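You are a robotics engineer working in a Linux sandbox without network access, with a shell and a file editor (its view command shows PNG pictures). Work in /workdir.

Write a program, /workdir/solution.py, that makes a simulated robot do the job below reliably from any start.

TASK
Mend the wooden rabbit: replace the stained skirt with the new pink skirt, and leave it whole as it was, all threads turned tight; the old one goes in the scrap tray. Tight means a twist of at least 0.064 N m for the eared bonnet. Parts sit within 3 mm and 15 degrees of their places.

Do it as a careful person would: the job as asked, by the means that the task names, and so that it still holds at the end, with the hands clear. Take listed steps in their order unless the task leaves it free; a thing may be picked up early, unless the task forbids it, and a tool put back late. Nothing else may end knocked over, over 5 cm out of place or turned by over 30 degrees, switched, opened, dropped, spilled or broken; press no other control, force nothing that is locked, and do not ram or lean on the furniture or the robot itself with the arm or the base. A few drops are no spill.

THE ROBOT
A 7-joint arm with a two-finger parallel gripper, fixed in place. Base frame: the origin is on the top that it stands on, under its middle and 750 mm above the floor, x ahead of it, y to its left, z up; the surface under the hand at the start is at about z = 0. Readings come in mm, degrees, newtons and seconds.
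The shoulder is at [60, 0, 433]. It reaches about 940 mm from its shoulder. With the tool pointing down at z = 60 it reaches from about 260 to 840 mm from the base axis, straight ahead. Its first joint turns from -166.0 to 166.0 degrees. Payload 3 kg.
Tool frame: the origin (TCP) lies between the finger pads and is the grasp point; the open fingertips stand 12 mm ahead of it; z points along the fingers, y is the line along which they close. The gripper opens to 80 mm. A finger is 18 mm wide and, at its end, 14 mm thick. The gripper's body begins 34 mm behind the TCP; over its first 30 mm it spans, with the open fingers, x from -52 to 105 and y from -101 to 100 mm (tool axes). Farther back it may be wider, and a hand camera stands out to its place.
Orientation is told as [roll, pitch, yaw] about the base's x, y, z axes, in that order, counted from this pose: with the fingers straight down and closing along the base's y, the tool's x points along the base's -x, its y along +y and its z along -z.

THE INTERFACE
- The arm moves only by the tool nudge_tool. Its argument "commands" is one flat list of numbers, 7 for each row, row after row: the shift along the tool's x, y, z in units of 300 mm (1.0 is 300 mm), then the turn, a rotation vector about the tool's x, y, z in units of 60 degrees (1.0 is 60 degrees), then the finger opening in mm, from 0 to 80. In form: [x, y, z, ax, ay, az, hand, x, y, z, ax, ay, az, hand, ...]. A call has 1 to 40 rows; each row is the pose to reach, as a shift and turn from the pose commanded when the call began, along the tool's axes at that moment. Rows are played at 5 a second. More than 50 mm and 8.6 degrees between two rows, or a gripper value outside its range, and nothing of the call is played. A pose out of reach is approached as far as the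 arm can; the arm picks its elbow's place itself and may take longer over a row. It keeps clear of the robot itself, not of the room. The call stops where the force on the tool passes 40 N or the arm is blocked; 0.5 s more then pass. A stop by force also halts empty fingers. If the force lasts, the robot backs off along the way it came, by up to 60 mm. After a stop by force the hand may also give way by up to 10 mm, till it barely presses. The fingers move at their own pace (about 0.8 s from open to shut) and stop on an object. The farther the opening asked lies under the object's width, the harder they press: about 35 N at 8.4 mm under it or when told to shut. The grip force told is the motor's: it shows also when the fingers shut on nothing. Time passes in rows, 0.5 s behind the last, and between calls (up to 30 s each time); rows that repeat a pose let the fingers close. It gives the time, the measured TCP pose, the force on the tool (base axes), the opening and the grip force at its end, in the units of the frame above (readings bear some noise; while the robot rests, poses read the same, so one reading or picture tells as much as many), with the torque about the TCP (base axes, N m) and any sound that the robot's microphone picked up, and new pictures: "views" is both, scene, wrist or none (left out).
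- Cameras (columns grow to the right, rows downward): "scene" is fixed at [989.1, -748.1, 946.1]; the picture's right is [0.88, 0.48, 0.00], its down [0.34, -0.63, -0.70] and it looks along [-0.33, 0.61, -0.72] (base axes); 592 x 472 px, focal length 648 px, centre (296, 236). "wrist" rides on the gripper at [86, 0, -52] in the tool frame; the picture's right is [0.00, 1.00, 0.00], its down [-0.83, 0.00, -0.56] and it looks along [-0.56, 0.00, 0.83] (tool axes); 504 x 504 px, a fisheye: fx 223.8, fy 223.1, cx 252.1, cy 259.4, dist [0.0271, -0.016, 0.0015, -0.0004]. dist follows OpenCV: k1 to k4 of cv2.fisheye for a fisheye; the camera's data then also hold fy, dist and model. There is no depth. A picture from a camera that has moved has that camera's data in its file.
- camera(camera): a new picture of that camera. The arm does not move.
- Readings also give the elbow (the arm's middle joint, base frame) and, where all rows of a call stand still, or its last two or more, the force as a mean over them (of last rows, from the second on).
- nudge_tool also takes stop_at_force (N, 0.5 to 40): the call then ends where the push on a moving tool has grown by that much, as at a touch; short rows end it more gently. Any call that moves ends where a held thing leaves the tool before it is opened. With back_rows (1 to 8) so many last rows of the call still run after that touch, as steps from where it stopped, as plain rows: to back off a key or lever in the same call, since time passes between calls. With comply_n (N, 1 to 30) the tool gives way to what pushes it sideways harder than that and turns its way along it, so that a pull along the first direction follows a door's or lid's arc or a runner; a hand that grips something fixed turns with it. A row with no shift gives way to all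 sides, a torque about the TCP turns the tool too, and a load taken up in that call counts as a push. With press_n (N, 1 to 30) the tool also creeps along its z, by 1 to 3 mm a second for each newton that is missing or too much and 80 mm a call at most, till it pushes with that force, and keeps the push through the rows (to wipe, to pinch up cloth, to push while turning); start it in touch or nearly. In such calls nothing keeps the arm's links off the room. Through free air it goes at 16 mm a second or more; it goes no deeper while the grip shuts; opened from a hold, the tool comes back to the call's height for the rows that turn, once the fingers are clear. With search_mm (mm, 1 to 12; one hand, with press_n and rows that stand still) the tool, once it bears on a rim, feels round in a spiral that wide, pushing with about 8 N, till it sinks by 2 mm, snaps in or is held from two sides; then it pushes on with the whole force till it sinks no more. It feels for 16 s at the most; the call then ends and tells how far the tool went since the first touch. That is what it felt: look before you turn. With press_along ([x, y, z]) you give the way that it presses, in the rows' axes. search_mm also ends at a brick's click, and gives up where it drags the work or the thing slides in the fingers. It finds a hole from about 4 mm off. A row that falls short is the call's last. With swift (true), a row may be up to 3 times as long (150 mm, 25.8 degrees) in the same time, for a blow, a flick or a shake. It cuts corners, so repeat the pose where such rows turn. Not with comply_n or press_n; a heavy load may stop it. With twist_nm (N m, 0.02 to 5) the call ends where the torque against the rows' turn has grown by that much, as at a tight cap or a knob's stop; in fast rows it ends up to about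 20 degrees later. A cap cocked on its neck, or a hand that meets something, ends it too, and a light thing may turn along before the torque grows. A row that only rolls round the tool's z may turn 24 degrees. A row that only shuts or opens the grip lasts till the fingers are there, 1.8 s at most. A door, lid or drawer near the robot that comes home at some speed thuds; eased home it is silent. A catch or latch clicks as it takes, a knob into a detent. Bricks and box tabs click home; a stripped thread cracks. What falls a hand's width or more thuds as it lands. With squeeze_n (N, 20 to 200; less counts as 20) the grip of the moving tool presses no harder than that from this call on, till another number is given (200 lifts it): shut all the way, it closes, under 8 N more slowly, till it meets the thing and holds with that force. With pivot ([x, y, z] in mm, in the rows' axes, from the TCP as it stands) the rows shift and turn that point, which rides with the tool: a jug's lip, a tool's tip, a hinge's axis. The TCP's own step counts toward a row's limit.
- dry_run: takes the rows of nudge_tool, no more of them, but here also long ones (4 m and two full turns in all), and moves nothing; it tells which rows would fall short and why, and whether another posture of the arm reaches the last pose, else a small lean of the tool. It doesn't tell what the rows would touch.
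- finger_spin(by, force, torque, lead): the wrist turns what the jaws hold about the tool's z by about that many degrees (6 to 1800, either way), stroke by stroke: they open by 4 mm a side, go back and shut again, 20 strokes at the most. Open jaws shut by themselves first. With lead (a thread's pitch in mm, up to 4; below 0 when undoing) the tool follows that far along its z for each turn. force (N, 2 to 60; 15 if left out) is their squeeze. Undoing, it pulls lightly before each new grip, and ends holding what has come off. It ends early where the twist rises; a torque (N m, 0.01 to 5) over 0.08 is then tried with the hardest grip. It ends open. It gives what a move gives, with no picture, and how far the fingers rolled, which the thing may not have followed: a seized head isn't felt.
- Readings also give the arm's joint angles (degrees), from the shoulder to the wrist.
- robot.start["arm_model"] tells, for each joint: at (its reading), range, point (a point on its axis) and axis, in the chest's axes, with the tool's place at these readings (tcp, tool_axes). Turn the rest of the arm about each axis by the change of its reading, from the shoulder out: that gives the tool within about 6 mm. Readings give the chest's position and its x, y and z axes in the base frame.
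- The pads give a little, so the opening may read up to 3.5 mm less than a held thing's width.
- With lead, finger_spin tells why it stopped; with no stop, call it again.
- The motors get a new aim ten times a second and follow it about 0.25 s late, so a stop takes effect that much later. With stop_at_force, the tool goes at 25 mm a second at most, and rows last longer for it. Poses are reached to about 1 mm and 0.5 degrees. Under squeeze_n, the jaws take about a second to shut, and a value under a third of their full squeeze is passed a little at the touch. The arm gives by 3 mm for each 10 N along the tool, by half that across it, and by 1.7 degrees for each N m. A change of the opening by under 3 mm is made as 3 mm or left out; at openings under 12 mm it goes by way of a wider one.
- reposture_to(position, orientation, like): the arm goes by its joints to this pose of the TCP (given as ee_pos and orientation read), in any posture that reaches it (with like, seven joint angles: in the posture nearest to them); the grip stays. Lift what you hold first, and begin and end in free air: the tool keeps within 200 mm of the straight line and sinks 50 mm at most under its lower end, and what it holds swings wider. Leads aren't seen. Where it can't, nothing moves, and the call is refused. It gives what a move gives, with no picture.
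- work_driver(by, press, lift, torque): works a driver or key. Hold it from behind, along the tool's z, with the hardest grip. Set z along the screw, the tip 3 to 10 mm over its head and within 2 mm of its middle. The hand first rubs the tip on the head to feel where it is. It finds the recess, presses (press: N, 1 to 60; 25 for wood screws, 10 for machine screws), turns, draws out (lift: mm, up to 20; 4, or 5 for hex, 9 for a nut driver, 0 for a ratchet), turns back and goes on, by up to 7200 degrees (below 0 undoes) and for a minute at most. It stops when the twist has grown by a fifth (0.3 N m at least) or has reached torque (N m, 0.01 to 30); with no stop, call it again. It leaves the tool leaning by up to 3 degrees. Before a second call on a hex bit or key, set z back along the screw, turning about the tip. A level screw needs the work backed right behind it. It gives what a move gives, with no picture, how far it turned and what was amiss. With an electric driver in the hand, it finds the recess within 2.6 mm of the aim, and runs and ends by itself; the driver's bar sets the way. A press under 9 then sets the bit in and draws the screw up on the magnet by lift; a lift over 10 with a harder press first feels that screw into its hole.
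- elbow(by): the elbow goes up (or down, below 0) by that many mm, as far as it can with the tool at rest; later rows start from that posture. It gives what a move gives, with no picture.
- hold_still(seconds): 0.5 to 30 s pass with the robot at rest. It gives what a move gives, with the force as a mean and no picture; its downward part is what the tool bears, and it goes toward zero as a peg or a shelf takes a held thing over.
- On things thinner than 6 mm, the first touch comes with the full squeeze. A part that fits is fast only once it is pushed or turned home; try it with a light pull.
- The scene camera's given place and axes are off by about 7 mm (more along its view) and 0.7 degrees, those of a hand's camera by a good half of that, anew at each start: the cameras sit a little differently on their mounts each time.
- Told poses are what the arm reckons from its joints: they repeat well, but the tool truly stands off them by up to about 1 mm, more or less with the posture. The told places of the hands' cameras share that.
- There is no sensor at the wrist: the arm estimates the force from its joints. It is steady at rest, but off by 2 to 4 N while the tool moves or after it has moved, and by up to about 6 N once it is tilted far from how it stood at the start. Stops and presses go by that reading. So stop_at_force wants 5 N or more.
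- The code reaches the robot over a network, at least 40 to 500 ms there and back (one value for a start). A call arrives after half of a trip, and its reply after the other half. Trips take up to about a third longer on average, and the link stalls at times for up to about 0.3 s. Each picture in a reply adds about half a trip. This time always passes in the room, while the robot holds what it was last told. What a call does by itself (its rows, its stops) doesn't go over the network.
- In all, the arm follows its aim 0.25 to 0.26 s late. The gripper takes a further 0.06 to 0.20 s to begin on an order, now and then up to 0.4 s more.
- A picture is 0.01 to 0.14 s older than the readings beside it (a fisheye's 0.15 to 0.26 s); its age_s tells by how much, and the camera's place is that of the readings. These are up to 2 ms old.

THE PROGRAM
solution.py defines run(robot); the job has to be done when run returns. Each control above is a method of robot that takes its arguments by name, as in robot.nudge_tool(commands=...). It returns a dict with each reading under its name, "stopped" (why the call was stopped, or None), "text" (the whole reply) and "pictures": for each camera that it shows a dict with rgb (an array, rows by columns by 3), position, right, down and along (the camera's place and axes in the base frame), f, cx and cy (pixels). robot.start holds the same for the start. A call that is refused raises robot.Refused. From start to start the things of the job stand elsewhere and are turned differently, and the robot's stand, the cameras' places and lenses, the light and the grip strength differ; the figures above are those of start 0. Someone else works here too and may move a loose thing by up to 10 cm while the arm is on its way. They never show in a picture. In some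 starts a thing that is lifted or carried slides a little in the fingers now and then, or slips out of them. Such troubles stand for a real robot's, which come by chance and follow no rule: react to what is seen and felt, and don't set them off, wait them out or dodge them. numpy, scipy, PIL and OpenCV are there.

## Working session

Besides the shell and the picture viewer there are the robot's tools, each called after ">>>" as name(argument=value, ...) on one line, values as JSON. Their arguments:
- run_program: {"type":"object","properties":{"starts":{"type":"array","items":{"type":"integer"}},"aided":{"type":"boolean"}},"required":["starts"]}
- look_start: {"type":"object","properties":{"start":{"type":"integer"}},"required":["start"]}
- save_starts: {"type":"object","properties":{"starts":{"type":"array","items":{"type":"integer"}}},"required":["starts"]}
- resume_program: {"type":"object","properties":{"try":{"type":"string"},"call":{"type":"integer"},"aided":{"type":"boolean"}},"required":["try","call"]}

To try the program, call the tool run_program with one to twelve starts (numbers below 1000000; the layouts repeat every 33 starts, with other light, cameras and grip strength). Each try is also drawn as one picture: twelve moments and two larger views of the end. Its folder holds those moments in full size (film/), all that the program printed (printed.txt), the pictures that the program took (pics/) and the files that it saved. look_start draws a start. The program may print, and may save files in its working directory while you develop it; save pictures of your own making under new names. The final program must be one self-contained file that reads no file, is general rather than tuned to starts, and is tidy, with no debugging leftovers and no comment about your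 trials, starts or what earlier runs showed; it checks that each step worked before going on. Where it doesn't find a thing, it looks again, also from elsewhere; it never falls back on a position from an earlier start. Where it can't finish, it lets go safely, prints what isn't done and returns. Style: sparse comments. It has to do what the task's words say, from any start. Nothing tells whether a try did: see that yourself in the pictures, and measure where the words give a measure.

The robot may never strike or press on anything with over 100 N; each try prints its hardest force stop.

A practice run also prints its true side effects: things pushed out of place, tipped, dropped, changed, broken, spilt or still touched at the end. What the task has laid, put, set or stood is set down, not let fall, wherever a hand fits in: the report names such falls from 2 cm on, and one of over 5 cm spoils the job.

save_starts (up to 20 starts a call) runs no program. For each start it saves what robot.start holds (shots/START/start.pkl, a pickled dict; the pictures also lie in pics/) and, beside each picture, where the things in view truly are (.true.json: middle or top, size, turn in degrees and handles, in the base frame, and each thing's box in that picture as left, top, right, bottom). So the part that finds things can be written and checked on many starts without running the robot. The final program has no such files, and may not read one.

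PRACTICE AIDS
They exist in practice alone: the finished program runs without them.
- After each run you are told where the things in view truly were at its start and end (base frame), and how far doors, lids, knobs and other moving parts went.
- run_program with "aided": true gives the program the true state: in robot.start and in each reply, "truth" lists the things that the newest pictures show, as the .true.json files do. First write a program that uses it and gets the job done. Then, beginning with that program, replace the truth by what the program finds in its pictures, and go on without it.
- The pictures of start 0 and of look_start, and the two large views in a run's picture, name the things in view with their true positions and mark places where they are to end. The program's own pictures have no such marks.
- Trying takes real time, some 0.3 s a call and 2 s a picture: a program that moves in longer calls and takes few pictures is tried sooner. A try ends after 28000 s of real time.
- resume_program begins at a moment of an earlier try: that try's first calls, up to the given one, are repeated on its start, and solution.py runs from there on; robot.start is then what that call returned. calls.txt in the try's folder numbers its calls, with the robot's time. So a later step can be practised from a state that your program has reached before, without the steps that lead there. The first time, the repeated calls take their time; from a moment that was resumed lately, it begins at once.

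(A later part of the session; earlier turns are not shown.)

>>> run_program(starts=[200,201,202,203,204,205,206,207,208,209])

```text
start 200: the program ran to its end; ended at 994 s after 546 calls; force stops 0; side effects: none; picture: runs/052_start200/film.png
truly, at the start (base frame, mm): rabbit stand middle [666.0, -167.0, 86.0], turned 70.0 degrees; pink skirt middle [732.0, -22.0, 25.0], turned 62.0 degrees; blue bodice middle [670.0, -168.0, 91.0], turned 70.0 degrees; ruff collar middle [666.0, -167.0, 115.0], turned 70.0 degrees; wooden rabbit head middle [670.0, -168.0, 140.0], turned 70.0 degrees; eared bonnet middle [666.0, -167.0, 194.0], turned 70.0 degrees; stained skirt middle [666.0, -167.0, 47.0], turned 70.0 degrees; scrap tray top [660.0, 125.0, 4.0], turned 90.0 degrees; doll ear middle [269.0, -163.0, 224.0], turned to 0.1 degrees (shut -60.0, open 60.0); doll ear middle [195.0, -161.0, 224.0], turned to 0.1 degrees (shut -60.0, open 60.0); ball of yarn middle [448.0, 1.0, 49.0], turned -83.0 degrees; ball of yarn middle [379.0, 67.0, 104.0], turned -70.0 degrees; far doll arm middle [297.0, -209.0, 67.0], turned to 0.0 degrees (shut -40.0, open 170.0); ball of yarn middle [337.0, -14.0, 53.0], turned 110.0 degrees; felt rabbit doll middle [230.0, -211.0, 106.0], turned -90.0 degrees; lace roll middle [335.0, -299.0, 18.0], turned -90.0 degrees
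truly, at the end (base frame, mm): rabbit stand middle [668.0, -167.0, 86.0], turned 61.0 degrees; pink skirt middle [668.0, -167.0, 47.0], turned 57.0 degrees; blue bodice middle [671.0, -169.0, 91.0], turned 61.0 degrees; ruff collar middle [668.0, -167.0, 115.0], turned 59.0 degrees; wooden rabbit head middle [671.0, -169.0, 140.0], turned 61.0 degrees; eared bonnet middle [668.0, -167.0, 194.0], turned 59.0 degrees; stained skirt middle [671.0, 116.0, 29.0], turned 139.0 degrees; scrap tray top [660.0, 125.0, 4.0], turned 90.0 degrees; doll ear middle [269.0, -163.0, 224.0], turned to 0.1 degrees (shut -60.0, open 60.0); pink ribbon roll middle [351.0, -336.0, 19.0], turned -90.0 degrees
truly, parts that move: doll ear turns from -60 (shut) to 60 (open) degrees: 0.1 at the start, 0.1 to 0.1 on the way, 0.1 at the end; doll ear turns from -60 (shut) to 60 (open) degrees: 0.1 at the start, 0.1 to 0.1 on the way, 0.1 at the end; far doll arm turns from -40 (shut) to 170 (open) degrees: 0 at the start, 0 to 0 on the way, 0 at the end; doll ear turns from -60 (shut) to 60 (open) degrees: 0.1 at the start, 0.1 to 0.1 on the way, 0.1 at the end; doll leg turns from -12 (shut) to 85 (open) degrees: -0.1 at the start, -0.1 to -0.1 on the way, -0.1 at the end

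start 201: the program ran to its end; ended at 1324 s after 714 calls; force stops 0; side effects: none; picture: runs/052_start201/film.png
truly, at the start (base frame, mm): rabbit stand middle [633.0, -61.0, 86.0], turned 106.0 degrees; pink skirt middle [608.0, -181.0, 25.0], turned -51.0 degrees; blue bodice middle [637.0, -60.0, 91.0], turned 106.0 degrees; ruff collar middle [633.0, -61.0, 115.0], turned 106.0 degrees; wooden rabbit head middle [637.0, -60.0, 140.0], turned 106.0 degrees; eared bonnet middle [633.0, -61.0, 194.0], turned 106.0 degrees; stained skirt middle [633.0, -61.0, 47.0], turned 106.0 degrees; scrap tray top [660.0, 125.0, 4.0], turned 90.0 degrees; doll ear middle [269.0, -163.0, 224.0], turned to 0.1 degrees (shut -60.0, open 60.0); doll ear middle [195.0, -161.0, 224.0], turned to 0.1 degrees (shut -60.0, open 60.0); far doll arm middle [297.0, -209.0, 67.0], turned to 0.0 degrees (shut -40.0, open 170.0); felt rabbit doll middle [230.0, -211.0, 106.0], turned -90.0 degrees; lace roll middle [335.0, -299.0, 18.0], turned -90.0 degrees; pink ribbon roll middle [351.0, -336.0, 19.0], turned -90.0 degrees; grey ribbon roll middle [310.0, -285.0, 20.0], turned -90.0 degrees; doll skirt middle [227.0, -235.0, 50.0], its own corners [[177.0, -216.0, 6.0], [168.0, -348.0, 36.0], [268.0, -344.0, 33.0], [278.0, -169.0, 11.0]], 49% lying open
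truly, at the end (base frame, mm): rabbit stand middle [627.0, -58.0, 86.0], turned 101.0 degrees; pink skirt middle [627.0, -58.0, 47.0], turned -54.0 degrees; blue bodice middle [630.0, -58.0, 91.0], turned 100.0 degrees; ruff collar middle [627.0, -58.0, 115.0], turned 102.0 degrees; wooden rabbit head middle [630.0, -58.0, 140.0], turned 99.0 degrees; eared bonnet middle [627.0, -58.0, 194.0], turned 100.0 degrees; stained skirt middle [656.0, 127.0, 29.0], turned -158.0 degrees; scrap tray top [660.0, 125.0, 4.0], turned 90.0 degrees; doll ear middle [269.0, -163.0, 224.0], turned to 0.1 degrees (shut -60.0, open 60.0); ball of yarn middle [448.0, 1.0, 49.0], turned -83.0 degrees; ball of yarn middle [379.0, 67.0, 104.0], turned -70.0 degrees; doll ear middle [195.0, -161.0, 224.0], turned to 0.1 degrees (shut -60.0, open 60.0); far doll arm middle [297.0, -209.0, 67.0], turned to 0.0 degrees (shut -40.0, open 170.0); ball of yarn middle [337.0, -14.0, 53.0], turned 110.0 degrees; felt rabbit doll middle [230.0, -211.0, 106.0], turned -90.0 degrees; lace roll middle [335.0, -299.0, 18.0], turned -90.0 degrees
truly, parts that move: doll ear turns from -60 (shut) to 60 (open) degrees: 0.1 at the start, 0.1 to 0.1 on the way, 0.1 at the end; doll ear turns from -60 (shut) to 60 (open) degrees: 0.1 at the start, 0.1 to 0.1 on the way, 0.1 at the end; far doll arm turns from -40 (shut) to 170 (open) degrees: 0 at the start, 0 to 0 on the way, 0 at the end; doll ear turns from -60 (shut) to 60 (open) degrees: 0.1 at the start, 0.1 to 0.1 on the way, 0.1 at the end; doll leg turns from -12 (shut) to 85 (open) degrees: -0.1 at the start, -0.1 to -0.1 on the way, -0.1 at the end
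Setback: the part slipped in the fingers.
Setback: the part slipped in the fingers.
Setback: the bonnet is not tight yet.

start 202: the program ran to its end; ended at 1013 s after 546 calls; force stops 0; side effects: none; picture: runs/052_start202/film.png
truly, at the start (base frame, mm): rabbit stand middle [617.0, -38.0, 86.0], turned 68.0 degrees; pink skirt middle [721.0, -221.0, 25.0], turned -18.0 degrees; blue bodice middle [621.0, -39.0, 91.0], turned 68.0 degrees; ruff collar middle [617.0, -38.0, 115.0], turned 68.0 degrees; wooden rabbit head middle [621.0, -39.0, 140.0], turned 68.0 degrees; eared bonnet middle [617.0, -38.0, 194.0], turned 68.0 degrees; stained skirt middle [617.0, -38.0, 47.0], turned 68.0 degrees; scrap tray top [660.0, 125.0, 4.0], turned 90.0 degrees; ball of yarn middle [379.0, 67.0, 104.0], turned -70.0 degrees; ball of yarn middle [427.0, 153.0, 55.0], turned 99.0 degrees; ball of yarn middle [320.0, 137.0, 48.0], turned -94.0 degrees; wicker basket middle [390.0, 70.0, 43.0], turned -82.0 degrees; ball of yarn middle [448.0, 1.0, 49.0], turned -83.0 degrees; ball of yarn middle [337.0, -14.0, 53.0], turned 110.0 degrees; doll ear middle [269.0, -163.0, 224.0], turned to 0.1 degrees (shut -60.0, open 60.0); scrap tray middle [660.0, 125.0, 11.0], turned 90.0 degrees
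truly, at the end (base frame, mm): rabbit stand middle [617.0, -37.0, 86.0], turned 60.0 degrees; pink skirt middle [617.0, -37.0, 47.0], turned 144.0 degrees; blue bodice middle [620.0, -38.0, 91.0], turned 61.0 degrees; ruff collar middle [617.0, -37.0, 115.0], turned 59.0 degrees; wooden rabbit head middle [620.0, -38.0, 140.0], turned 60.0 degrees; eared bonnet middle [617.0, -37.0, 194.0], turned 59.0 degrees; stained skirt middle [646.0, 136.0, 29.0], turned 159.0 degrees; scrap tray top [660.0, 125.0, 4.0], turned 90.0 degrees; doll ear middle [269.0, -163.0, 224.0], turned to 0.1 degrees (shut -60.0, open 60.0); ball of yarn middle [448.0, 1.0, 49.0], turned -83.0 degrees; ball of yarn middle [379.0, 67.0, 104.0], turned -70.0 degrees; doll ear middle [195.0, -161.0, 224.0], turned to 0.1 degrees (shut -60.0, open 60.0); ball of yarn middle [337.0, -14.0, 53.0], turned 110.0 degrees; far doll arm middle [297.0, -209.0, 67.0], turned to 0.0 degrees (shut -40.0, open 170.0); wicker basket middle [390.0, 70.0, 43.0], turned -82.0 degrees; felt rabbit doll middle [230.0, -211.0, 106.0], turned -90.0 degrees
truly, parts that move: doll ear turns from -60 (shut) to 60 (open) degrees: 0.1 at the start, 0.1 to 0.1 on the way, 0.1 at the end; doll ear turns from -60 (shut) to 60 (open) degrees: 0.1 at the start, 0.1 to 0.1 on the way, 0.1 at the end; doll ear turns from -60 (shut) to 60 (open) degrees: 0.1 at the start, 0.1 to 0.1 on the way, 0.1 at the end; far doll arm turns from -40 (shut) to 170 (open) degrees: 0 at the start, 0 to 0 on the way, 0 at the end; doll leg turns from -12 (shut) to 85 (open) degrees: -0.1 at the start, -0.1 to -0.1 on the way, -0.1 at the end

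start 203: the program ran to its end; ended at 515 s after 253 calls; force stops 1, the hardest at 45 N; side effects: none; picture: runs/052_start203/film.png
truly, at the start (base frame, mm): rabbit stand middle [697.0, -44.0, 86.0], turned 92.0 degrees; pink skirt middle [585.0, -176.0, 25.0], turned -127.0 degrees; blue bodice middle [700.0, -44.0, 91.0], turned 92.0 degrees; ruff collar middle [697.0, -44.0, 115.0], turned 92.0 degrees; wooden rabbit head middle [700.0, -44.0, 140.0], turned 92.0 degrees; eared bonnet middle [697.0, -44.0, 194.0], turned 92.0 degrees; stained skirt middle [697.0, -44.0, 47.0], turned 92.0 degrees; scrap tray top [660.0, 125.0, 4.0], turned 90.0 degrees; ball of yarn middle [379.0, 67.0, 104.0], turned -70.0 degrees; ball of yarn middle [427.0, 153.0, 55.0], turned 99.0 degrees; ball of yarn middle [448.0, 1.0, 49.0], turned -83.0 degrees; wicker basket middle [390.0, 70.0, 43.0], turned -82.0 degrees; ball of yarn middle [320.0, 137.0, 48.0], turned -94.0 degrees; ball of yarn middle [337.0, -14.0, 53.0], turned 110.0 degrees; doll ear middle [269.0, -163.0, 224.0], turned to 0.1 degrees (shut -60.0, open 60.0); scrap tray middle [660.0, 125.0, 11.0], turned 90.0 degrees
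truly, at the end (base frame, mm): rabbit stand middle [621.0, -195.0, 39.0], turned 155.0 degrees; pink skirt middle [585.0, -176.0, 25.0], turned -127.0 degrees; blue bodice middle [623.0, -203.0, 35.0], turned -24.0 degrees; ruff collar middle [617.0, -227.0, 33.0], turned 166.0 degrees; wooden rabbit head middle [610.0, -251.0, 30.0], turned 141.0 degrees; eared bonnet middle [607.0, -303.0, 22.0], turned -50.0 degrees; stained skirt middle [626.0, -160.0, 44.0], turned 127.0 degrees; scrap tray top [660.0, 125.0, 4.0], turned 90.0 degrees; ball of yarn middle [427.0, 153.0, 55.0], turned 99.0 degrees; ball of yarn middle [379.0, 67.0, 104.0], turned -70.0 degrees; scrap tray middle [660.0, 125.0, 11.0], turned 90.0 degrees; ball of yarn middle [448.0, 1.0, 49.0], turned -83.0 degrees; wicker basket middle [390.0, 70.0, 43.0], turned -82.0 degrees; ball of yarn middle [320.0, 137.0, 48.0], turned -94.0 degrees; ball of yarn middle [337.0, -14.0, 53.0], turned 110.0 degrees
truly, parts that move: doll ear turns from -60 (shut) to 60 (open) degrees: 0.1 at the start, 0.1 to 0.1 on the way, 0.1 at the end; doll ear turns from -60 (shut) to 60 (open) degrees: 0.1 at the start, 0.1 to 0.1 on the way, 0.1 at the end; doll ear turns from -60 (shut) to 60 (open) degrees: 0.1 at the start, 0.1 to 0.1 on the way, 0.1 at the end; far doll arm turns from -40 (shut) to 170 (open) degrees: 0 at the start, 0 to 0 on the way, 0 at the end; doll leg turns from -12 (shut) to 85 (open) degrees: -0.1 at the start, -0.1 to -0.1 on the way, -0.1 at the end
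Setback: something is in the hand's way.
Setback: stopped in row 8: the force on the tool passed its limit at 45 N (the readings are from after the stop); the commanded pose is now the measured one.
Setback: the stand is not in sight.
Setback: the stand is not in sight.
Setback: the stand is not in sight.
Setback: the part slipped in the fingers.
Setback: the stand is not where it was.
Setback: the stand is not in sight.
Setback: the stand is not in sight.
Setback: the stand is not in sight.
Setback: the stand is not in sight.
Setback: the stand is not in sight.
Setback: the stand is not in sight.
Giving up: too much went wrong.
Not done: the pink skirt is not on the rabbit; the bonnet is not on the rabbit; the stained skirt is not in the tray; the bonnet is not tight.

start 204: the program ran to its end; ended at 1028 s after 542 calls; force stops 0; side effects: none; picture: runs/052_start204/film.png
truly, at the start (base frame, mm): rabbit stand middle [627.0, -31.0, 86.0], turned 82.0 degrees; pink skirt middle [664.0, -219.0, 25.0], turned -88.0 degrees; blue bodice middle [631.0, -32.0, 91.0], turned 82.0 degrees; ruff collar middle [627.0, -31.0, 115.0], turned 82.0 degrees; wooden rabbit head middle [631.0, -32.0, 140.0], turned 82.0 degrees; eared bonnet middle [627.0, -31.0, 194.0], turned 82.0 degrees; stained skirt middle [627.0, -31.0, 47.0], turned 82.0 degrees; scrap tray top [660.0, 125.0, 4.0], turned 90.0 degrees; doll ear middle [269.0, -163.0, 224.0], turned to 0.1 degrees (shut -60.0, open 60.0); doll ear middle [195.0, -161.0, 224.0], turned to 0.1 degrees (shut -60.0, open 60.0); far doll arm middle [297.0, -209.0, 67.0], turned to 0.0 degrees (shut -40.0, open 170.0); felt rabbit doll middle [230.0, -211.0, 106.0], turned -90.0 degrees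; lace roll middle [335.0, -299.0, 18.0], turned -90.0 degrees; pink ribbon roll middle [351.0, -336.0, 19.0], turned -90.0 degrees; grey ribbon roll middle [310.0, -285.0, 20.0], turned -90.0 degrees; bead-head pin middle [338.0, -449.0, 53.0], turned -90.0 degrees
truly, at the end (base frame, mm): rabbit stand middle [628.0, -31.0, 86.0], turned 72.0 degrees; pink skirt middle [628.0, -31.0, 47.0], turned 1.0 degrees; blue bodice middle [632.0, -32.0, 91.0], turned 72.0 degrees; ruff collar middle [628.0, -31.0, 115.0], turned 74.0 degrees; wooden rabbit head middle [632.0, -32.0, 140.0], turned 73.0 degrees; eared bonnet middle [628.0, -31.0, 194.0], turned 72.0 degrees; stained skirt middle [648.0, 133.0, 29.0], turned 175.0 degrees; scrap tray top [660.0, 125.0, 4.0], turned 90.0 degrees; ball of yarn middle [379.0, 67.0, 104.0], turned -70.0 degrees; ball of yarn middle [448.0, 1.0, 49.0], turned -83.0 degrees; doll ear middle [269.0, -163.0, 224.0], turned to 0.1 degrees (shut -60.0, open 60.0); scrap tray middle [660.0, 125.0, 11.0], turned 90.0 degrees; ball of yarn middle [427.0, 153.0, 55.0], turned 99.0 degrees; ball of yarn middle [337.0, -14.0, 53.0], turned 110.0 degrees; wicker basket middle [390.0, 70.0, 43.0], turned -82.0 degrees
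truly, parts that move: doll ear turns from -60 (shut) to 60 (open) degrees: 0.1 at the start, 0.1 to 0.1 on the way, 0.1 at the end; doll ear turns from -60 (shut) to 60 (open) degrees: 0.1 at the start, 0.1 to 0.1 on the way, 0.1 at the end; far doll arm turns from -40 (shut) to 170 (open) degrees: 0 at the start, 0 to 0 on the way, 0 at the end; doll ear turns from -60 (shut) to 60 (open) degrees: 0.1 at the start, 0.1 to 0.1 on the way, 0.1 at the end; doll leg turns from -12 (shut) to 85 (open) degrees: -0.1 at the start, -0.1 to -0.1 on the way, -0.1 at the end

start 205: the program ran to its end; ended at 1477 s after 678 calls; force stops 0; side effects: none; picture: runs/052_start205/film.png
truly, at the start (base frame, mm): rabbit stand middle [408.0, -72.0, 86.0], turned 8.0 degrees; pink skirt middle [395.0, 54.0, 25.0], turned -40.0 degrees; blue bodice middle [409.0, -76.0, 91.0], turned 8.0 degrees; ruff collar middle [408.0, -72.0, 115.0], turned 8.0 degrees; wooden rabbit head middle [409.0, -76.0, 140.0], turned 8.0 degrees; eared bonnet middle [408.0, -72.0, 194.0], turned 8.0 degrees; stained skirt middle [408.0, -72.0, 47.0], turned 8.0 degrees; scrap tray top [575.0, -10.0, 4.0], turned 0.0 degrees; ball of yarn middle [517.0, 270.0, 104.0], turned -160.0 degrees; ball of yarn middle [451.0, 202.0, 49.0], turned -173.0 degrees; ball of yarn middle [603.0, 223.0, 55.0], turned 9.0 degrees; doll ear middle [287.0, 381.0, 224.0], turned to 0.1 degrees (shut -60.0, open 60.0); wicker basket middle [520.0, 260.0, 43.0], turned -172.0 degrees; ball of yarn middle [436.0, 313.0, 53.0], turned 20.0 degrees; scrap tray middle [575.0, -10.0, 11.0], turned 0.0 degrees; ball of yarn middle [587.0, 330.0, 48.0], turned 176.0 degrees
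truly, at the end (base frame, mm): rabbit stand middle [408.0, -68.0, 86.0], turned -6.0 degrees; pink skirt middle [408.0, -68.0, 47.0], turned 12.0 degrees; blue bodice middle [407.0, -72.0, 91.0], turned -6.0 degrees; ruff collar middle [409.0, -68.0, 115.0], turned -10.0 degrees; wooden rabbit head middle [408.0, -72.0, 140.0], turned -6.0 degrees; eared bonnet middle [408.0, -68.0, 194.0], turned -6.0 degrees; stained skirt middle [587.0, -25.0, 29.0], turned 38.0 degrees; scrap tray top [575.0, -10.0, 4.0], turned 0.0 degrees; scrap tray middle [575.0, -10.0, 11.0], turned 0.0 degrees
truly, parts that move: doll ear turns from -60 (shut) to 60 (open) degrees: 0.1 at the start, 0.1 to 0.1 on the way, 0.1 at the end; doll ear turns from -60 (shut) to 60 (open) degrees: 0.1 at the start, 0.1 to 0.1 on the way, 0.1 at the end; doll ear turns from -60 (shut) to 60 (open) degrees: 0.1 at the start, 0.1 to 0.1 on the way, 0.1 at the end; far doll arm turns from -40 (shut) to 170 (open) degrees: 0 at the start, 0 to 0 on the way, 0 at the end
Setback: the part slipped in the fingers.
Setback: the part slipped in the fingers.

start 206: the program ran to its end; ended at 1430 s after 680 calls; force stops 0; side effects: basket of yarn yarn ball5 was pushed out of place; picture: runs/052_start206/film.png
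truly, at the start (base frame, mm): rabbit stand middle [332.0, -31.0, 86.0], turned -16.0 degrees; pink skirt middle [261.0, 160.0, 25.0], turned 66.0 degrees; blue bodice middle [331.0, -34.0, 91.0], turned -16.0 degrees; ruff collar middle [332.0, -31.0, 115.0], turned -16.0 degrees; wooden rabbit head middle [331.0, -34.0, 140.0], turned -16.0 degrees; eared bonnet middle [332.0, -31.0, 194.0], turned -16.0 degrees; stained skirt middle [332.0, -31.0, 47.0], turned -16.0 degrees; scrap tray top [575.0, -10.0, 4.0], turned 0.0 degrees; ball of yarn middle [451.0, 202.0, 49.0], turned -173.0 degrees; ball of yarn middle [517.0, 270.0, 104.0], turned -160.0 degrees; scrap tray middle [575.0, -10.0, 11.0], turned 0.0 degrees; ball of yarn middle [603.0, 223.0, 55.0], turned 9.0 degrees; wicker basket middle [520.0, 260.0, 43.0], turned -172.0 degrees; ball of yarn middle [436.0, 313.0, 53.0], turned 20.0 degrees; doll ear middle [287.0, 381.0, 224.0], turned to 0.1 degrees (shut -60.0, open 60.0); ball of yarn middle [587.0, 330.0, 48.0], turned 176.0 degrees
truly, at the end (base frame, mm): rabbit stand middle [333.0, -31.0, 86.0], turned -25.0 degrees; pink skirt middle [332.0, -31.0, 47.0], turned 29.0 degrees; blue bodice middle [331.0, -34.0, 91.0], turned -24.0 degrees; ruff collar middle [332.0, -32.0, 115.0], turned -165.0 degrees; wooden rabbit head middle [331.0, -34.0, 140.0], turned -24.0 degrees; eared bonnet middle [333.0, -31.0, 194.0], turned -25.0 degrees; stained skirt middle [576.0, -15.0, 29.0], turned -65.0 degrees; scrap tray top [575.0, -10.0, 4.0], turned 0.0 degrees; scrap tray middle [575.0, -10.0, 11.0], turned 0.0 degrees; ball of yarn middle [453.0, 192.0, 47.0], turned 180.0 degrees
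truly, parts that move: doll ear turns from -60 (shut) to 60 (open) degrees: 0.1 at the start, 0.1 to 0.1 on the way, 0.1 at the end; far doll arm turns from -40 (shut) to 170 (open) degrees: 0 at the start, 0 to 0 on the way, 0 at the end; near doll arm turns from -40 (shut) to 170 (open) degrees: 0 at the start, 0 to 0 on the way, 0 at the end; doll ear turns from -60 (shut) to 60 (open) degrees: 0.1 at the start, 0.1 to 0.1 on the way, 0.1 at the end; doll ear turns from -60 (shut) to 60 (open) degrees: 0.1 at the start, 0.1 to 0.1 on the way, 0.1 at the end
Setback: the collar is not where it was.
Setback: something is in the hand's way.

start 207: the program ran to its end; ended at 1209 s after 621 calls; force stops 0; side effects: none; picture: runs/052_start207/film.png
truly, at the start (base frame, mm): rabbit stand middle [679.0, -62.0, 86.0], turned 149.0 degrees; pink skirt middle [682.0, -215.0, 25.0], turned 62.0 degrees; blue bodice middle [681.0, -59.0, 91.0], turned 149.0 degrees; ruff collar middle [679.0, -62.0, 115.0], turned 149.0 degrees; wooden rabbit head middle [681.0, -59.0, 140.0], turned 149.0 degrees; eared bonnet middle [679.0, -62.0, 194.0], turned 149.0 degrees; stained skirt middle [679.0, -62.0, 47.0], turned 149.0 degrees; scrap tray top [660.0, 125.0, 4.0], turned 90.0 degrees; ball of yarn middle [427.0, 153.0, 55.0], turned 99.0 degrees; ball of yarn middle [320.0, 137.0, 48.0], turned -94.0 degrees; ball of yarn middle [379.0, 67.0, 104.0], turned -70.0 degrees; wicker basket middle [390.0, 70.0, 43.0], turned -82.0 degrees; ball of yarn middle [448.0, 1.0, 49.0], turned -83.0 degrees
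truly, at the end (base frame, mm): rabbit stand middle [686.0, -65.0, 86.0], turned 128.0 degrees; pink skirt middle [686.0, -65.0, 47.0], turned -128.0 degrees; blue bodice middle [689.0, -63.0, 91.0], turned 128.0 degrees; ruff collar middle [687.0, -65.0, 115.0], turned 127.0 degrees; wooden rabbit head middle [690.0, -63.0, 140.0], turned 127.0 degrees; eared bonnet middle [686.0, -65.0, 194.0], turned 127.0 degrees; stained skirt middle [656.0, 128.0, 29.0], turned 164.0 degrees; scrap tray top [660.0, 125.0, 4.0], turned 90.0 degrees; scrap tray middle [660.0, 125.0, 11.0], turned 90.0 degrees; ball of yarn middle [448.0, 1.0, 49.0], turned -83.0 degrees; ball of yarn middle [379.0, 67.0, 104.0], turned -70.0 degrees; ball of yarn middle [427.0, 153.0, 55.0], turned 99.0 degrees; wicker basket middle [390.0, 70.0, 43.0], turned -82.0 degrees
truly, parts that move: doll ear turns from -60 (shut) to 60 (open) degrees: 0.1 at the start, 0.1 to 0.1 on the way, 0.1 at the end; doll ear turns from -60 (shut) to 60 (open) degrees: 0.1 at the start, 0.1 to 0.1 on the way, 0.1 at the end; doll ear turns from -60 (shut) to 60 (open) degrees: 0.1 at the start, 0.1 to 0.1 on the way, 0.1 at the end; far doll arm turns from -40 (shut) to 170 (open) degrees: 0 at the start, 0 to 0 on the way, 0 at the end
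Setback: the head has slid in the fingers.

start 208: the program ran to its end; ended at 1081 s after 577 calls; force stops 0; side effects: none; picture: runs/052_start208/film.png
truly, at the start (base frame, mm): rabbit stand middle [342.0, -2.0, 86.0], turned -36.0 degrees; pink skirt middle [172.0, 69.0, 25.0], turned -104.0 degrees; blue bodice middle [340.0, -5.0, 91.0], turned -36.0 degrees; ruff collar middle [342.0, -2.0, 115.0], turned -36.0 degrees; wooden rabbit head middle [340.0, -5.0, 140.0], turned -36.0 degrees; eared bonnet middle [342.0, -2.0, 194.0], turned -36.0 degrees; stained skirt middle [342.0, -2.0, 47.0], turned -36.0 degrees; scrap tray top [525.0, -10.0, 4.0], turned 0.0 degrees; ball of yarn middle [467.0, 270.0, 104.0], turned -160.0 degrees; doll ear middle [237.0, 381.0, 224.0], turned to 0.1 degrees (shut -60.0, open 60.0); ball of yarn middle [386.0, 313.0, 53.0], turned 20.0 degrees; ball of yarn middle [537.0, 330.0, 48.0], turned 176.0 degrees; doll ear middle [240.0, 454.0, 224.0], turned to 0.1 degrees (shut -60.0, open 60.0); ball of yarn middle [553.0, 223.0, 55.0], turned 9.0 degrees; wicker basket middle [470.0, 260.0, 43.0], turned -172.0 degrees; ball of yarn middle [401.0, 202.0, 49.0], turned -173.0 degrees
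truly, at the end (base frame, mm): rabbit stand middle [342.0, 0.0, 86.0], turned -47.0 degrees; pink skirt middle [342.0, 1.0, 47.0], turned -163.0 degrees; blue bodice middle [340.0, -2.0, 91.0], turned -47.0 degrees; ruff collar middle [343.0, 0.0, 115.0], turned -48.0 degrees; wooden rabbit head middle [340.0, -2.0, 140.0], turned -46.0 degrees; eared bonnet middle [342.0, 0.0, 194.0], turned -47.0 degrees; stained skirt middle [521.0, -15.0, 29.0], turned -163.0 degrees; scrap tray top [525.0, -10.0, 4.0], turned 0.0 degrees; ball of yarn middle [467.0, 270.0, 104.0], turned -160.0 degrees; ball of yarn middle [401.0, 202.0, 49.0], turned -173.0 degrees; ball of yarn middle [553.0, 223.0, 55.0], turned 9.0 degrees; doll ear middle [237.0, 381.0, 224.0], turned to 0.1 degrees (shut -60.0, open 60.0); wicker basket middle [470.0, 260.0, 43.0], turned -172.0 degrees; ball of yarn middle [386.0, 313.0, 53.0], turned 20.0 degrees; ball of yarn middle [537.0, 330.0, 48.0], turned 176.0 degrees; scrap tray middle [525.0, -10.0, 11.0], turned 0.0 degrees
truly, parts that move: doll ear turns from -60 (shut) to 60 (open) degrees: 0.1 at the start, 0.1 to 0.1 on the way, 0.1 at the end; doll ear turns from -60 (shut) to 60 (open) degrees: 0.1 at the start, 0.1 to 0.1 on the way, 0.1 at the end; doll ear turns from -60 (shut) to 60 (open) degrees: 0.1 at the start, 0.1 to 0.1 on the way, 0.1 at the end; far doll arm turns from -40 (shut) to 170 (open) degrees: 0 at the start, 0 to 0 on the way, 0 at the end

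start 209: the program ran to its end; ended at 1356 s after 600 calls; force stops 0; side effects: none; picture: runs/052_start209/film.png
truly, at the start (base frame, mm): rabbit stand middle [28.0, -265.0, 86.0], turned -68.0 degrees; pink skirt middle [-50.0, -462.0, 25.0], turned 9.0 degrees; blue bodice middle [24.0, -266.0, 91.0], turned -68.0 degrees; ruff collar middle [28.0, -265.0, 115.0], turned -68.0 degrees; wooden rabbit head middle [24.0, -266.0, 140.0], turned -68.0 degrees; eared bonnet middle [28.0, -265.0, 194.0], turned -68.0 degrees; stained skirt middle [28.0, -265.0, 47.0], turned -68.0 degrees; scrap tray top [-10.0, -575.0, 4.0], turned -90.0 degrees; doll ear middle [381.0, -287.0, 224.0], turned to 0.1 degrees (shut -60.0, open 60.0); doll ear middle [455.0, -289.0, 224.0], turned to 0.1 degrees (shut -60.0, open 60.0); ball of yarn middle [271.0, -517.0, 104.0], turned 110.0 degrees; ball of yarn middle [313.0, -436.0, 53.0], turned -70.0 degrees; felt rabbit doll middle [420.0, -239.0, 106.0], turned 90.0 degrees; far doll arm middle [353.0, -241.0, 67.0], turned to 0.0 degrees (shut -40.0, open 170.0); ball of yarn middle [202.0, -451.0, 49.0], turned 97.0 degrees; near doll arm middle [485.0, -245.0, 67.0], turned to 0.0 degrees (shut -40.0, open 170.0)
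truly, at the end (base frame, mm): rabbit stand middle [29.0, -266.0, 86.0], turned -76.0 degrees; pink skirt middle [29.0, -267.0, 47.0], turned 128.0 degrees; blue bodice middle [25.0, -267.0, 91.0], turned -77.0 degrees; ruff collar middle [29.0, -267.0, 115.0], turned -71.0 degrees; wooden rabbit head middle [26.0, -267.0, 140.0], turned -76.0 degrees; eared bonnet middle [29.0, -266.0, 194.0], turned -78.0 degrees; stained skirt middle [-14.0, -577.0, 29.0], turned -121.0 degrees; scrap tray top [-10.0, -575.0, 4.0], turned -90.0 degrees; ball of yarn middle [193.0, -453.0, 47.0], turned 88.0 degrees
truly, parts that move: doll ear turns from -60 (shut) to 60 (open) degrees: 0.1 at the start, 0.1 to 0.1 on the way, 0.1 at the end; doll ear turns from -60 (shut) to 60 (open) degrees: 0.1 at the start, 0.1 to 0.1 on the way, 0.1 at the end; far doll arm turns from -40 (shut) to 170 (open) degrees: 0 at the start, 0 to 0 on the way, 0 at the end; near doll arm turns from -40 (shut) to 170 (open) degrees: 0 at the start, 0 to 0 on the way, 0 at the end; doll ear turns from -60 (shut) to 60 (open) degrees: 0.1 at the start, 0.1 to 0.1 on the way, 0.1 at the end; doll leg turns from -12 (shut) to 85 (open) degrees: -0.1 at the start, -0.1 to -0.1 on the way, -0.1 at the end
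Setback: the stained skirt is not where it was.
```

View /workdir/runs/052_start203/film.png

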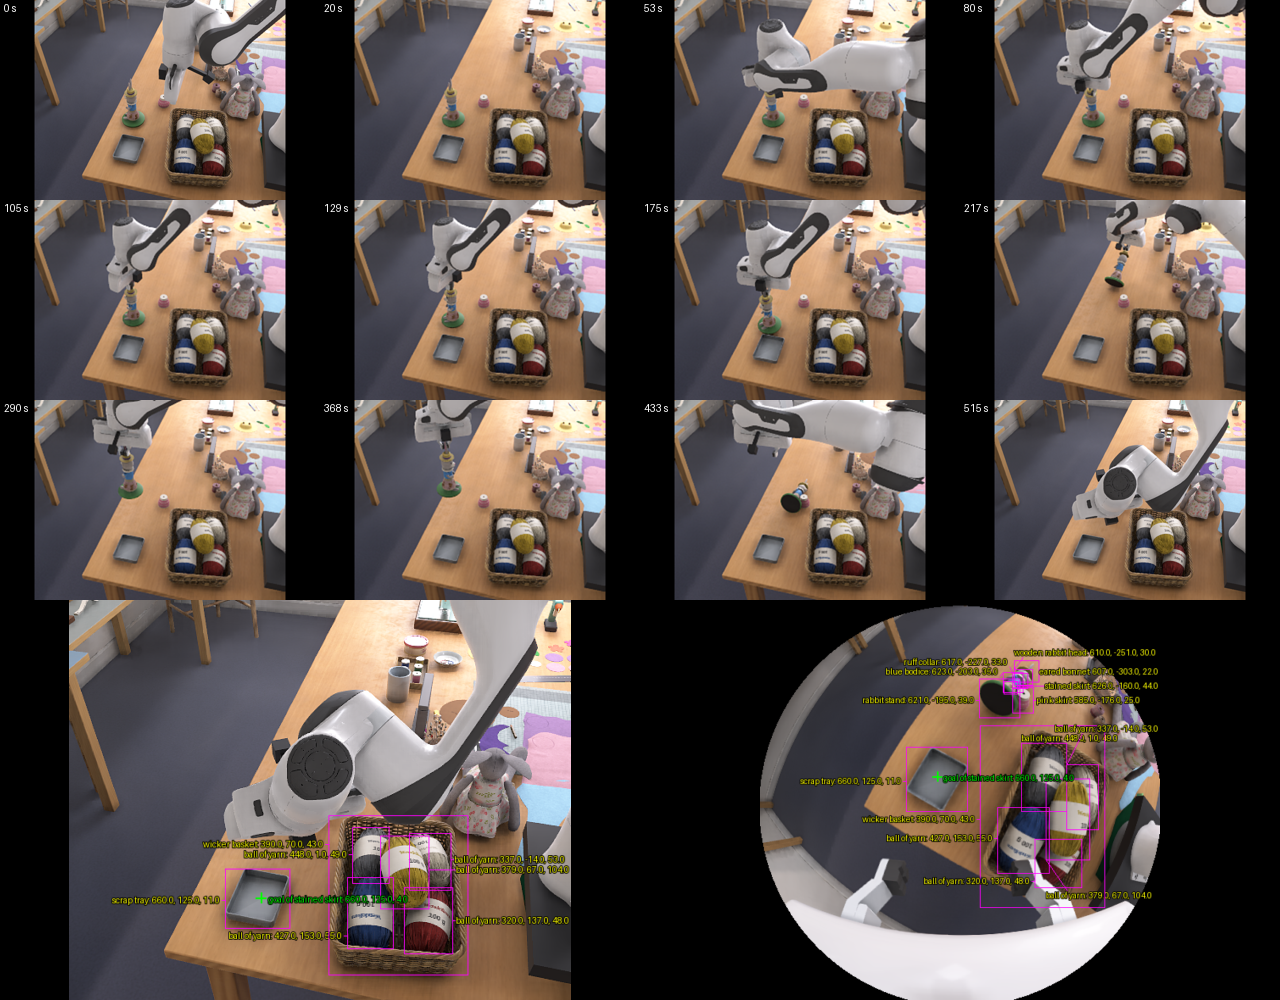

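```bash
cd /workdir; ls runs/052_start203 runs/052_start203/pics | head -30 | tr '\n' ' '; echo; sed -n '40,100p' runs/052_start203/calls.txt | cut -c1-170
```

```text
runs/052_start203: calls.txt film film.png pics printed.txt solution.py  runs/052_start203/pics: 000_scene.json 000_scene.png 000_wrist.json 000_wrist.png 001_scene.json 001_scene.png 004_wrist.json 004_wrist.png 009_wrist.json 009_wrist.png 013_wrist.json 013_wrist.png 017_wrist.json 017_wrist.png 020_wrist.json 020_wrist.png 024_wrist.json 024_wrist.png 028_wrist.json 028_wrist.png 032_wrist.json 
40 79.8 s nudge_tool
41 83.1 s nudge_tool
42 84.3 s hold_still
43 84.6 s camera
44 85.9 s nudge_tool
45 87.5 s nudge_tool
46 88.5 s nudge_tool
47 90.2 s nudge_tool
48 93.2 s nudge_tool
49 94.6 s nudge_tool
50 97.6 s nudge_tool
51 99.0 s nudge_tool
52 104.8 s nudge_tool
53 106.6 s nudge_tool
54 109.6 s nudge_tool
55 111.0 s nudge_tool
56 116.8 s nudge_tool
57 118.3 s nudge_tool
58 121.3 s nudge_tool
59 122.9 s nudge_tool
60 128.7 s nudge_tool
61 130.2 s nudge_tool
62 133.2 s nudge_tool
63 134.8 s nudge_tool
64 140.6 s nudge_tool
65 142.8 s nudge_tool
66 145.9 s nudge_tool
67 147.5 s nudge_tool
68 153.2 s nudge_tool
69 155.5 s nudge_tool
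70 158.5 s nudge_tool
71 160.1 s nudge_tool
72 165.0 s nudge_tool
73 166.0 s nudge_tool
74 168.2 s nudge_tool
75 169.6 s hold_still
76 169.8 s camera
77 171.2 s nudge_tool
78 173.2 s nudge_tool
79 175.3 s nudge_tool
80 176.7 s hold_still
81 177.0 s camera
82 187.9 s nudge_tool
83 189.1 s reposture_to
84 195.3 s nudge_tool
85 196.4 s reposture_to
86 202.4 s nudge_tool
87 203.4 s reposture_to
88 209.2 s nudge_tool
89 210.3 s reposture_to
90 211.6 s hold_still
91 211.9 s camera
92 217.3 s nudge_tool
93 219.0 s nudge_tool
94 220.4 s nudge_tool
95 222.3 s hold_still
96 226.3 s nudge_tool
97 227.6 s hold_still
98 227.9 s camera
99 241.5 s nudge_tool
100 243.4 s hold_still
```

```bash
cd /workdir; python - <<'EOF'
import cv2,numpy as np
d='runs/052_start203/pics/'
ims=[cv2.imread(d+f'{n}_wrist.png') for n in ('043','076','081')]
cv2.imwrite('view/m.png',np.hstack(ims))
EOF
ls runs/052_start203/film; cat runs/052_start203/pics/076_wrist.json | head -30 | tr -d '\n ' | cut -c1-600
```

```text
00_0s.png
01_20s.png
02_53s.png
03_80s.png
04_105s.png
05_129s.png
06_175s.png
07_217s.png
08_290s.png
09_368s.png
10_433s.png
11_515s.png[ WARN:0@0.007] global loadsave.cpp:275 findDecoder imread_('runs/052_start203/pics/043_wrist.png'): can't open/read file: check file path/integrity
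[ WARN:0@0.007] global loadsave.cpp:275 findDecoder imread_('runs/052_start203/pics/076_wrist.png'): can't open/read file: check file path/integrity
[ WARN:0@0.007] global loadsave.cpp:275 findDecoder imread_('runs/052_start203/pics/081_wrist.png'): can't open/read file: check file path/integrity
Traceback (most recent call last):
  File "<stdin>", line 4, in <module>
cv2.error: OpenCV(4.12.0) :-1: error: (-5:Bad argument) in function 'imwrite'
> Overload resolution failed:
>  - img data type = object is not supported
>  - Expected Ptr<cv::UMat> for argument 'img'

cat: runs/052_start203/pics/076_wrist.json: No such file or directory
```

View /workdir/view/m.png

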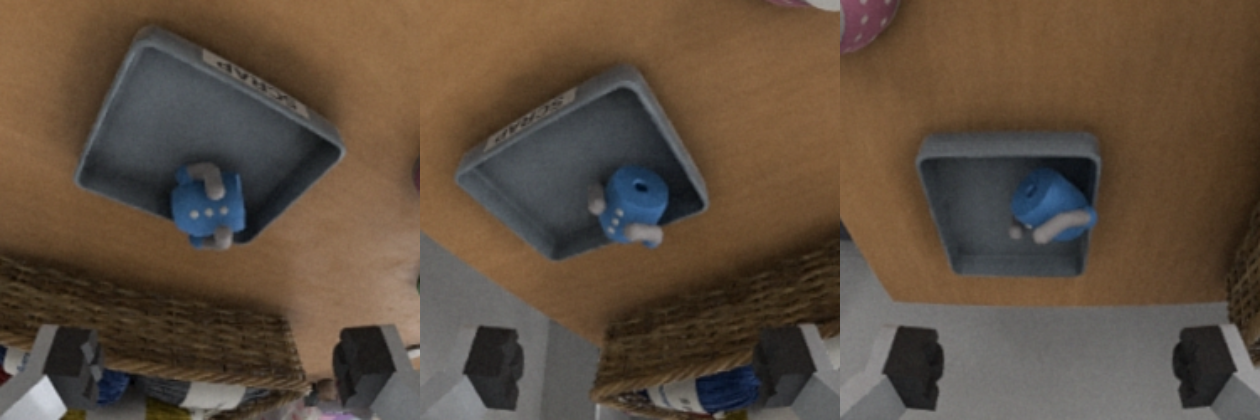

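```bash
cd /workdir; ls runs/052_start203/pics | grep png | tr '\n' ' ' | cut -c1-700; python - <<'EOF'
import cv2,numpy as np,glob
fs=sorted(glob.glob('runs/052_start203/pics/*wrist.png'))
ims=[cv2.imread(f) for f in fs[12:15]]; print(fs[12:15])
cv2.imwrite('view/m.png',np.hstack(ims))
EOF
```

```text
000_scene.png 000_wrist.png 001_scene.png 004_wrist.png 009_wrist.png 013_wrist.png 017_wrist.png 020_wrist.png 024_wrist.png 028_wrist.png 032_wrist.png 037_wrist.png 042_wrist.png 048_wrist.png 053_wrist.png 096_wrist.png 102_wrist.png 114_wrist.png 122_wrist.png 133_wrist.png 140_wrist.png 146_wrist.png 152_wrist.png 161_wrist.png 170_wrist.png 175_wrist.png 184_wrist.png 191_wrist.png 196_wrist.png 203_wrist.png 207_wrist.png 210_wrist.png 215_wrist.png 220_wrist.png 223_wrist.png 228_wrist.png 232_wrist.png 236_wrist.png 241_wrist.png 245_wrist.png 248_wrist.png 254_wrist.png 257_wrist.png 260_wrist.png 265_wrist.png 269_wrist.png 272_wrist.png 277_wrist.png 281_wrist.png 284_wrist.png 
['runs/052_start203/pics/053_wrist.png', 'runs/052_start203/pics/096_wrist.png', 'runs/052_start203/pics/102_wrist.png']
```

View /workdir/view/m.png

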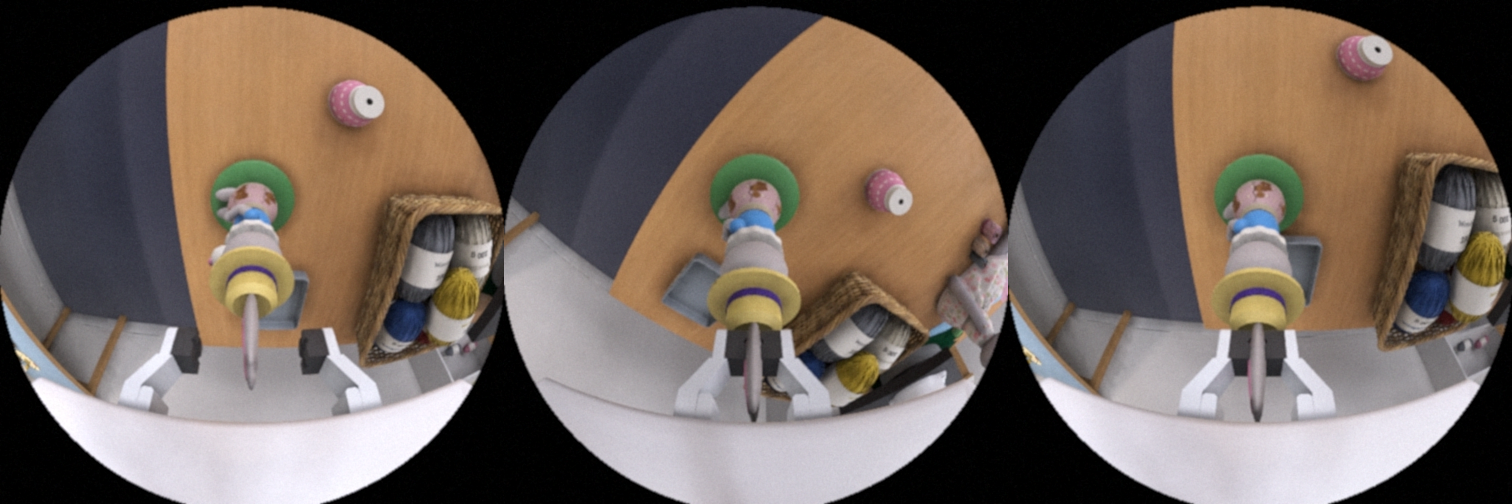

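View /workdir/runs/052_start206/film.png

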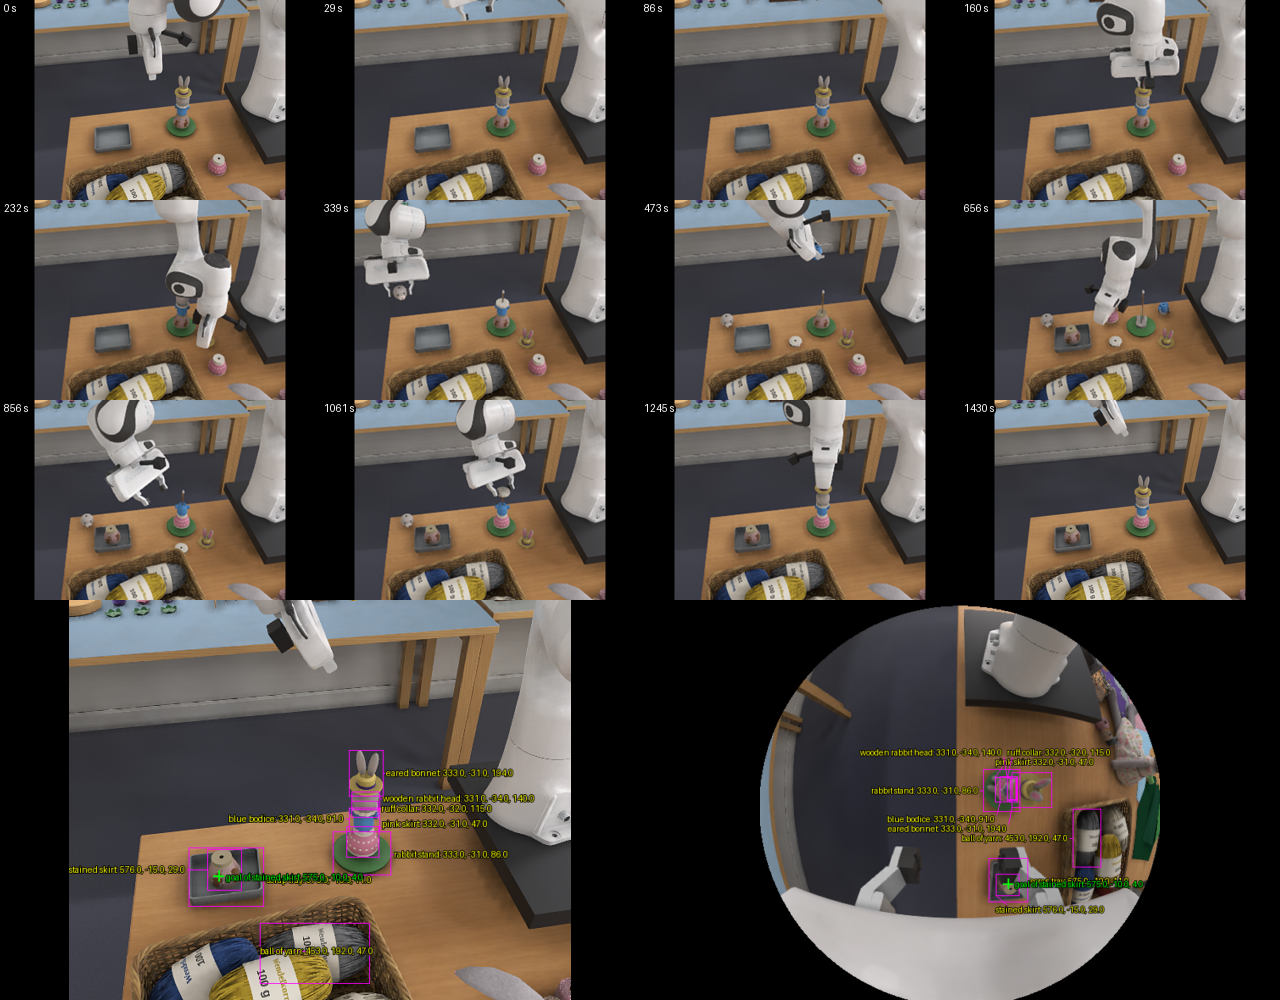

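```bash
cd /workdir; python - <<'EOF'
import cv2,numpy as np,glob
rows=[]
for r in ('206','209'):
    fs=sorted(glob.glob(f'runs/052_start{r}/film/*.png'))
    ims=[cv2.imread(f) for f in fs]; print(ims[0].shape)
    a=ims[0].astype(float)
    if r=='206': box=(slice(370,472),slice(50,400))
    else: box=(slice(0,472),slice(0,592))
    if r=='206':
        print([(f.split('/')[-1],round(np.abs(i[box]-a[box]).mean(),1)) for f,i in zip(fs,ims)])
        rows=[np.hstack([ims[k][box] for k in ks]) for ks in ((0,5,6),(7,8,11))]
cv2.imwrite('view/m.png',np.vstack(rows))
EOF
cp runs/052_start209/film.png view/n.png; python -c "
import cv2; im=cv2.imread('/workdir/view/n.png'); cv2.imwrite('/workdir/view/n.png',im[:600])"
```

```text
(400, 640, 3)
[('00_0s.png', np.float64(0.0)), ('01_29s.png', np.float64(8.5)), ('02_86s.png', np.float64(8.4)), ('03_160s.png', np.float64(8.3)), ('04_232s.png', np.float64(8.2)), ('05_339s.png', np.float64(8.3)), ('06_473s.png', np.float64(8.2)), ('07_656s.png', np.float64(8.4)), ('08_856s.png', np.float64(8.2)), ('09_1061s.png', np.float64(16.2)), ('10_1245s.png', np.float64(16.5)), ('11_1430s.png', np.float64(14.9))]
(400, 640, 3)
```

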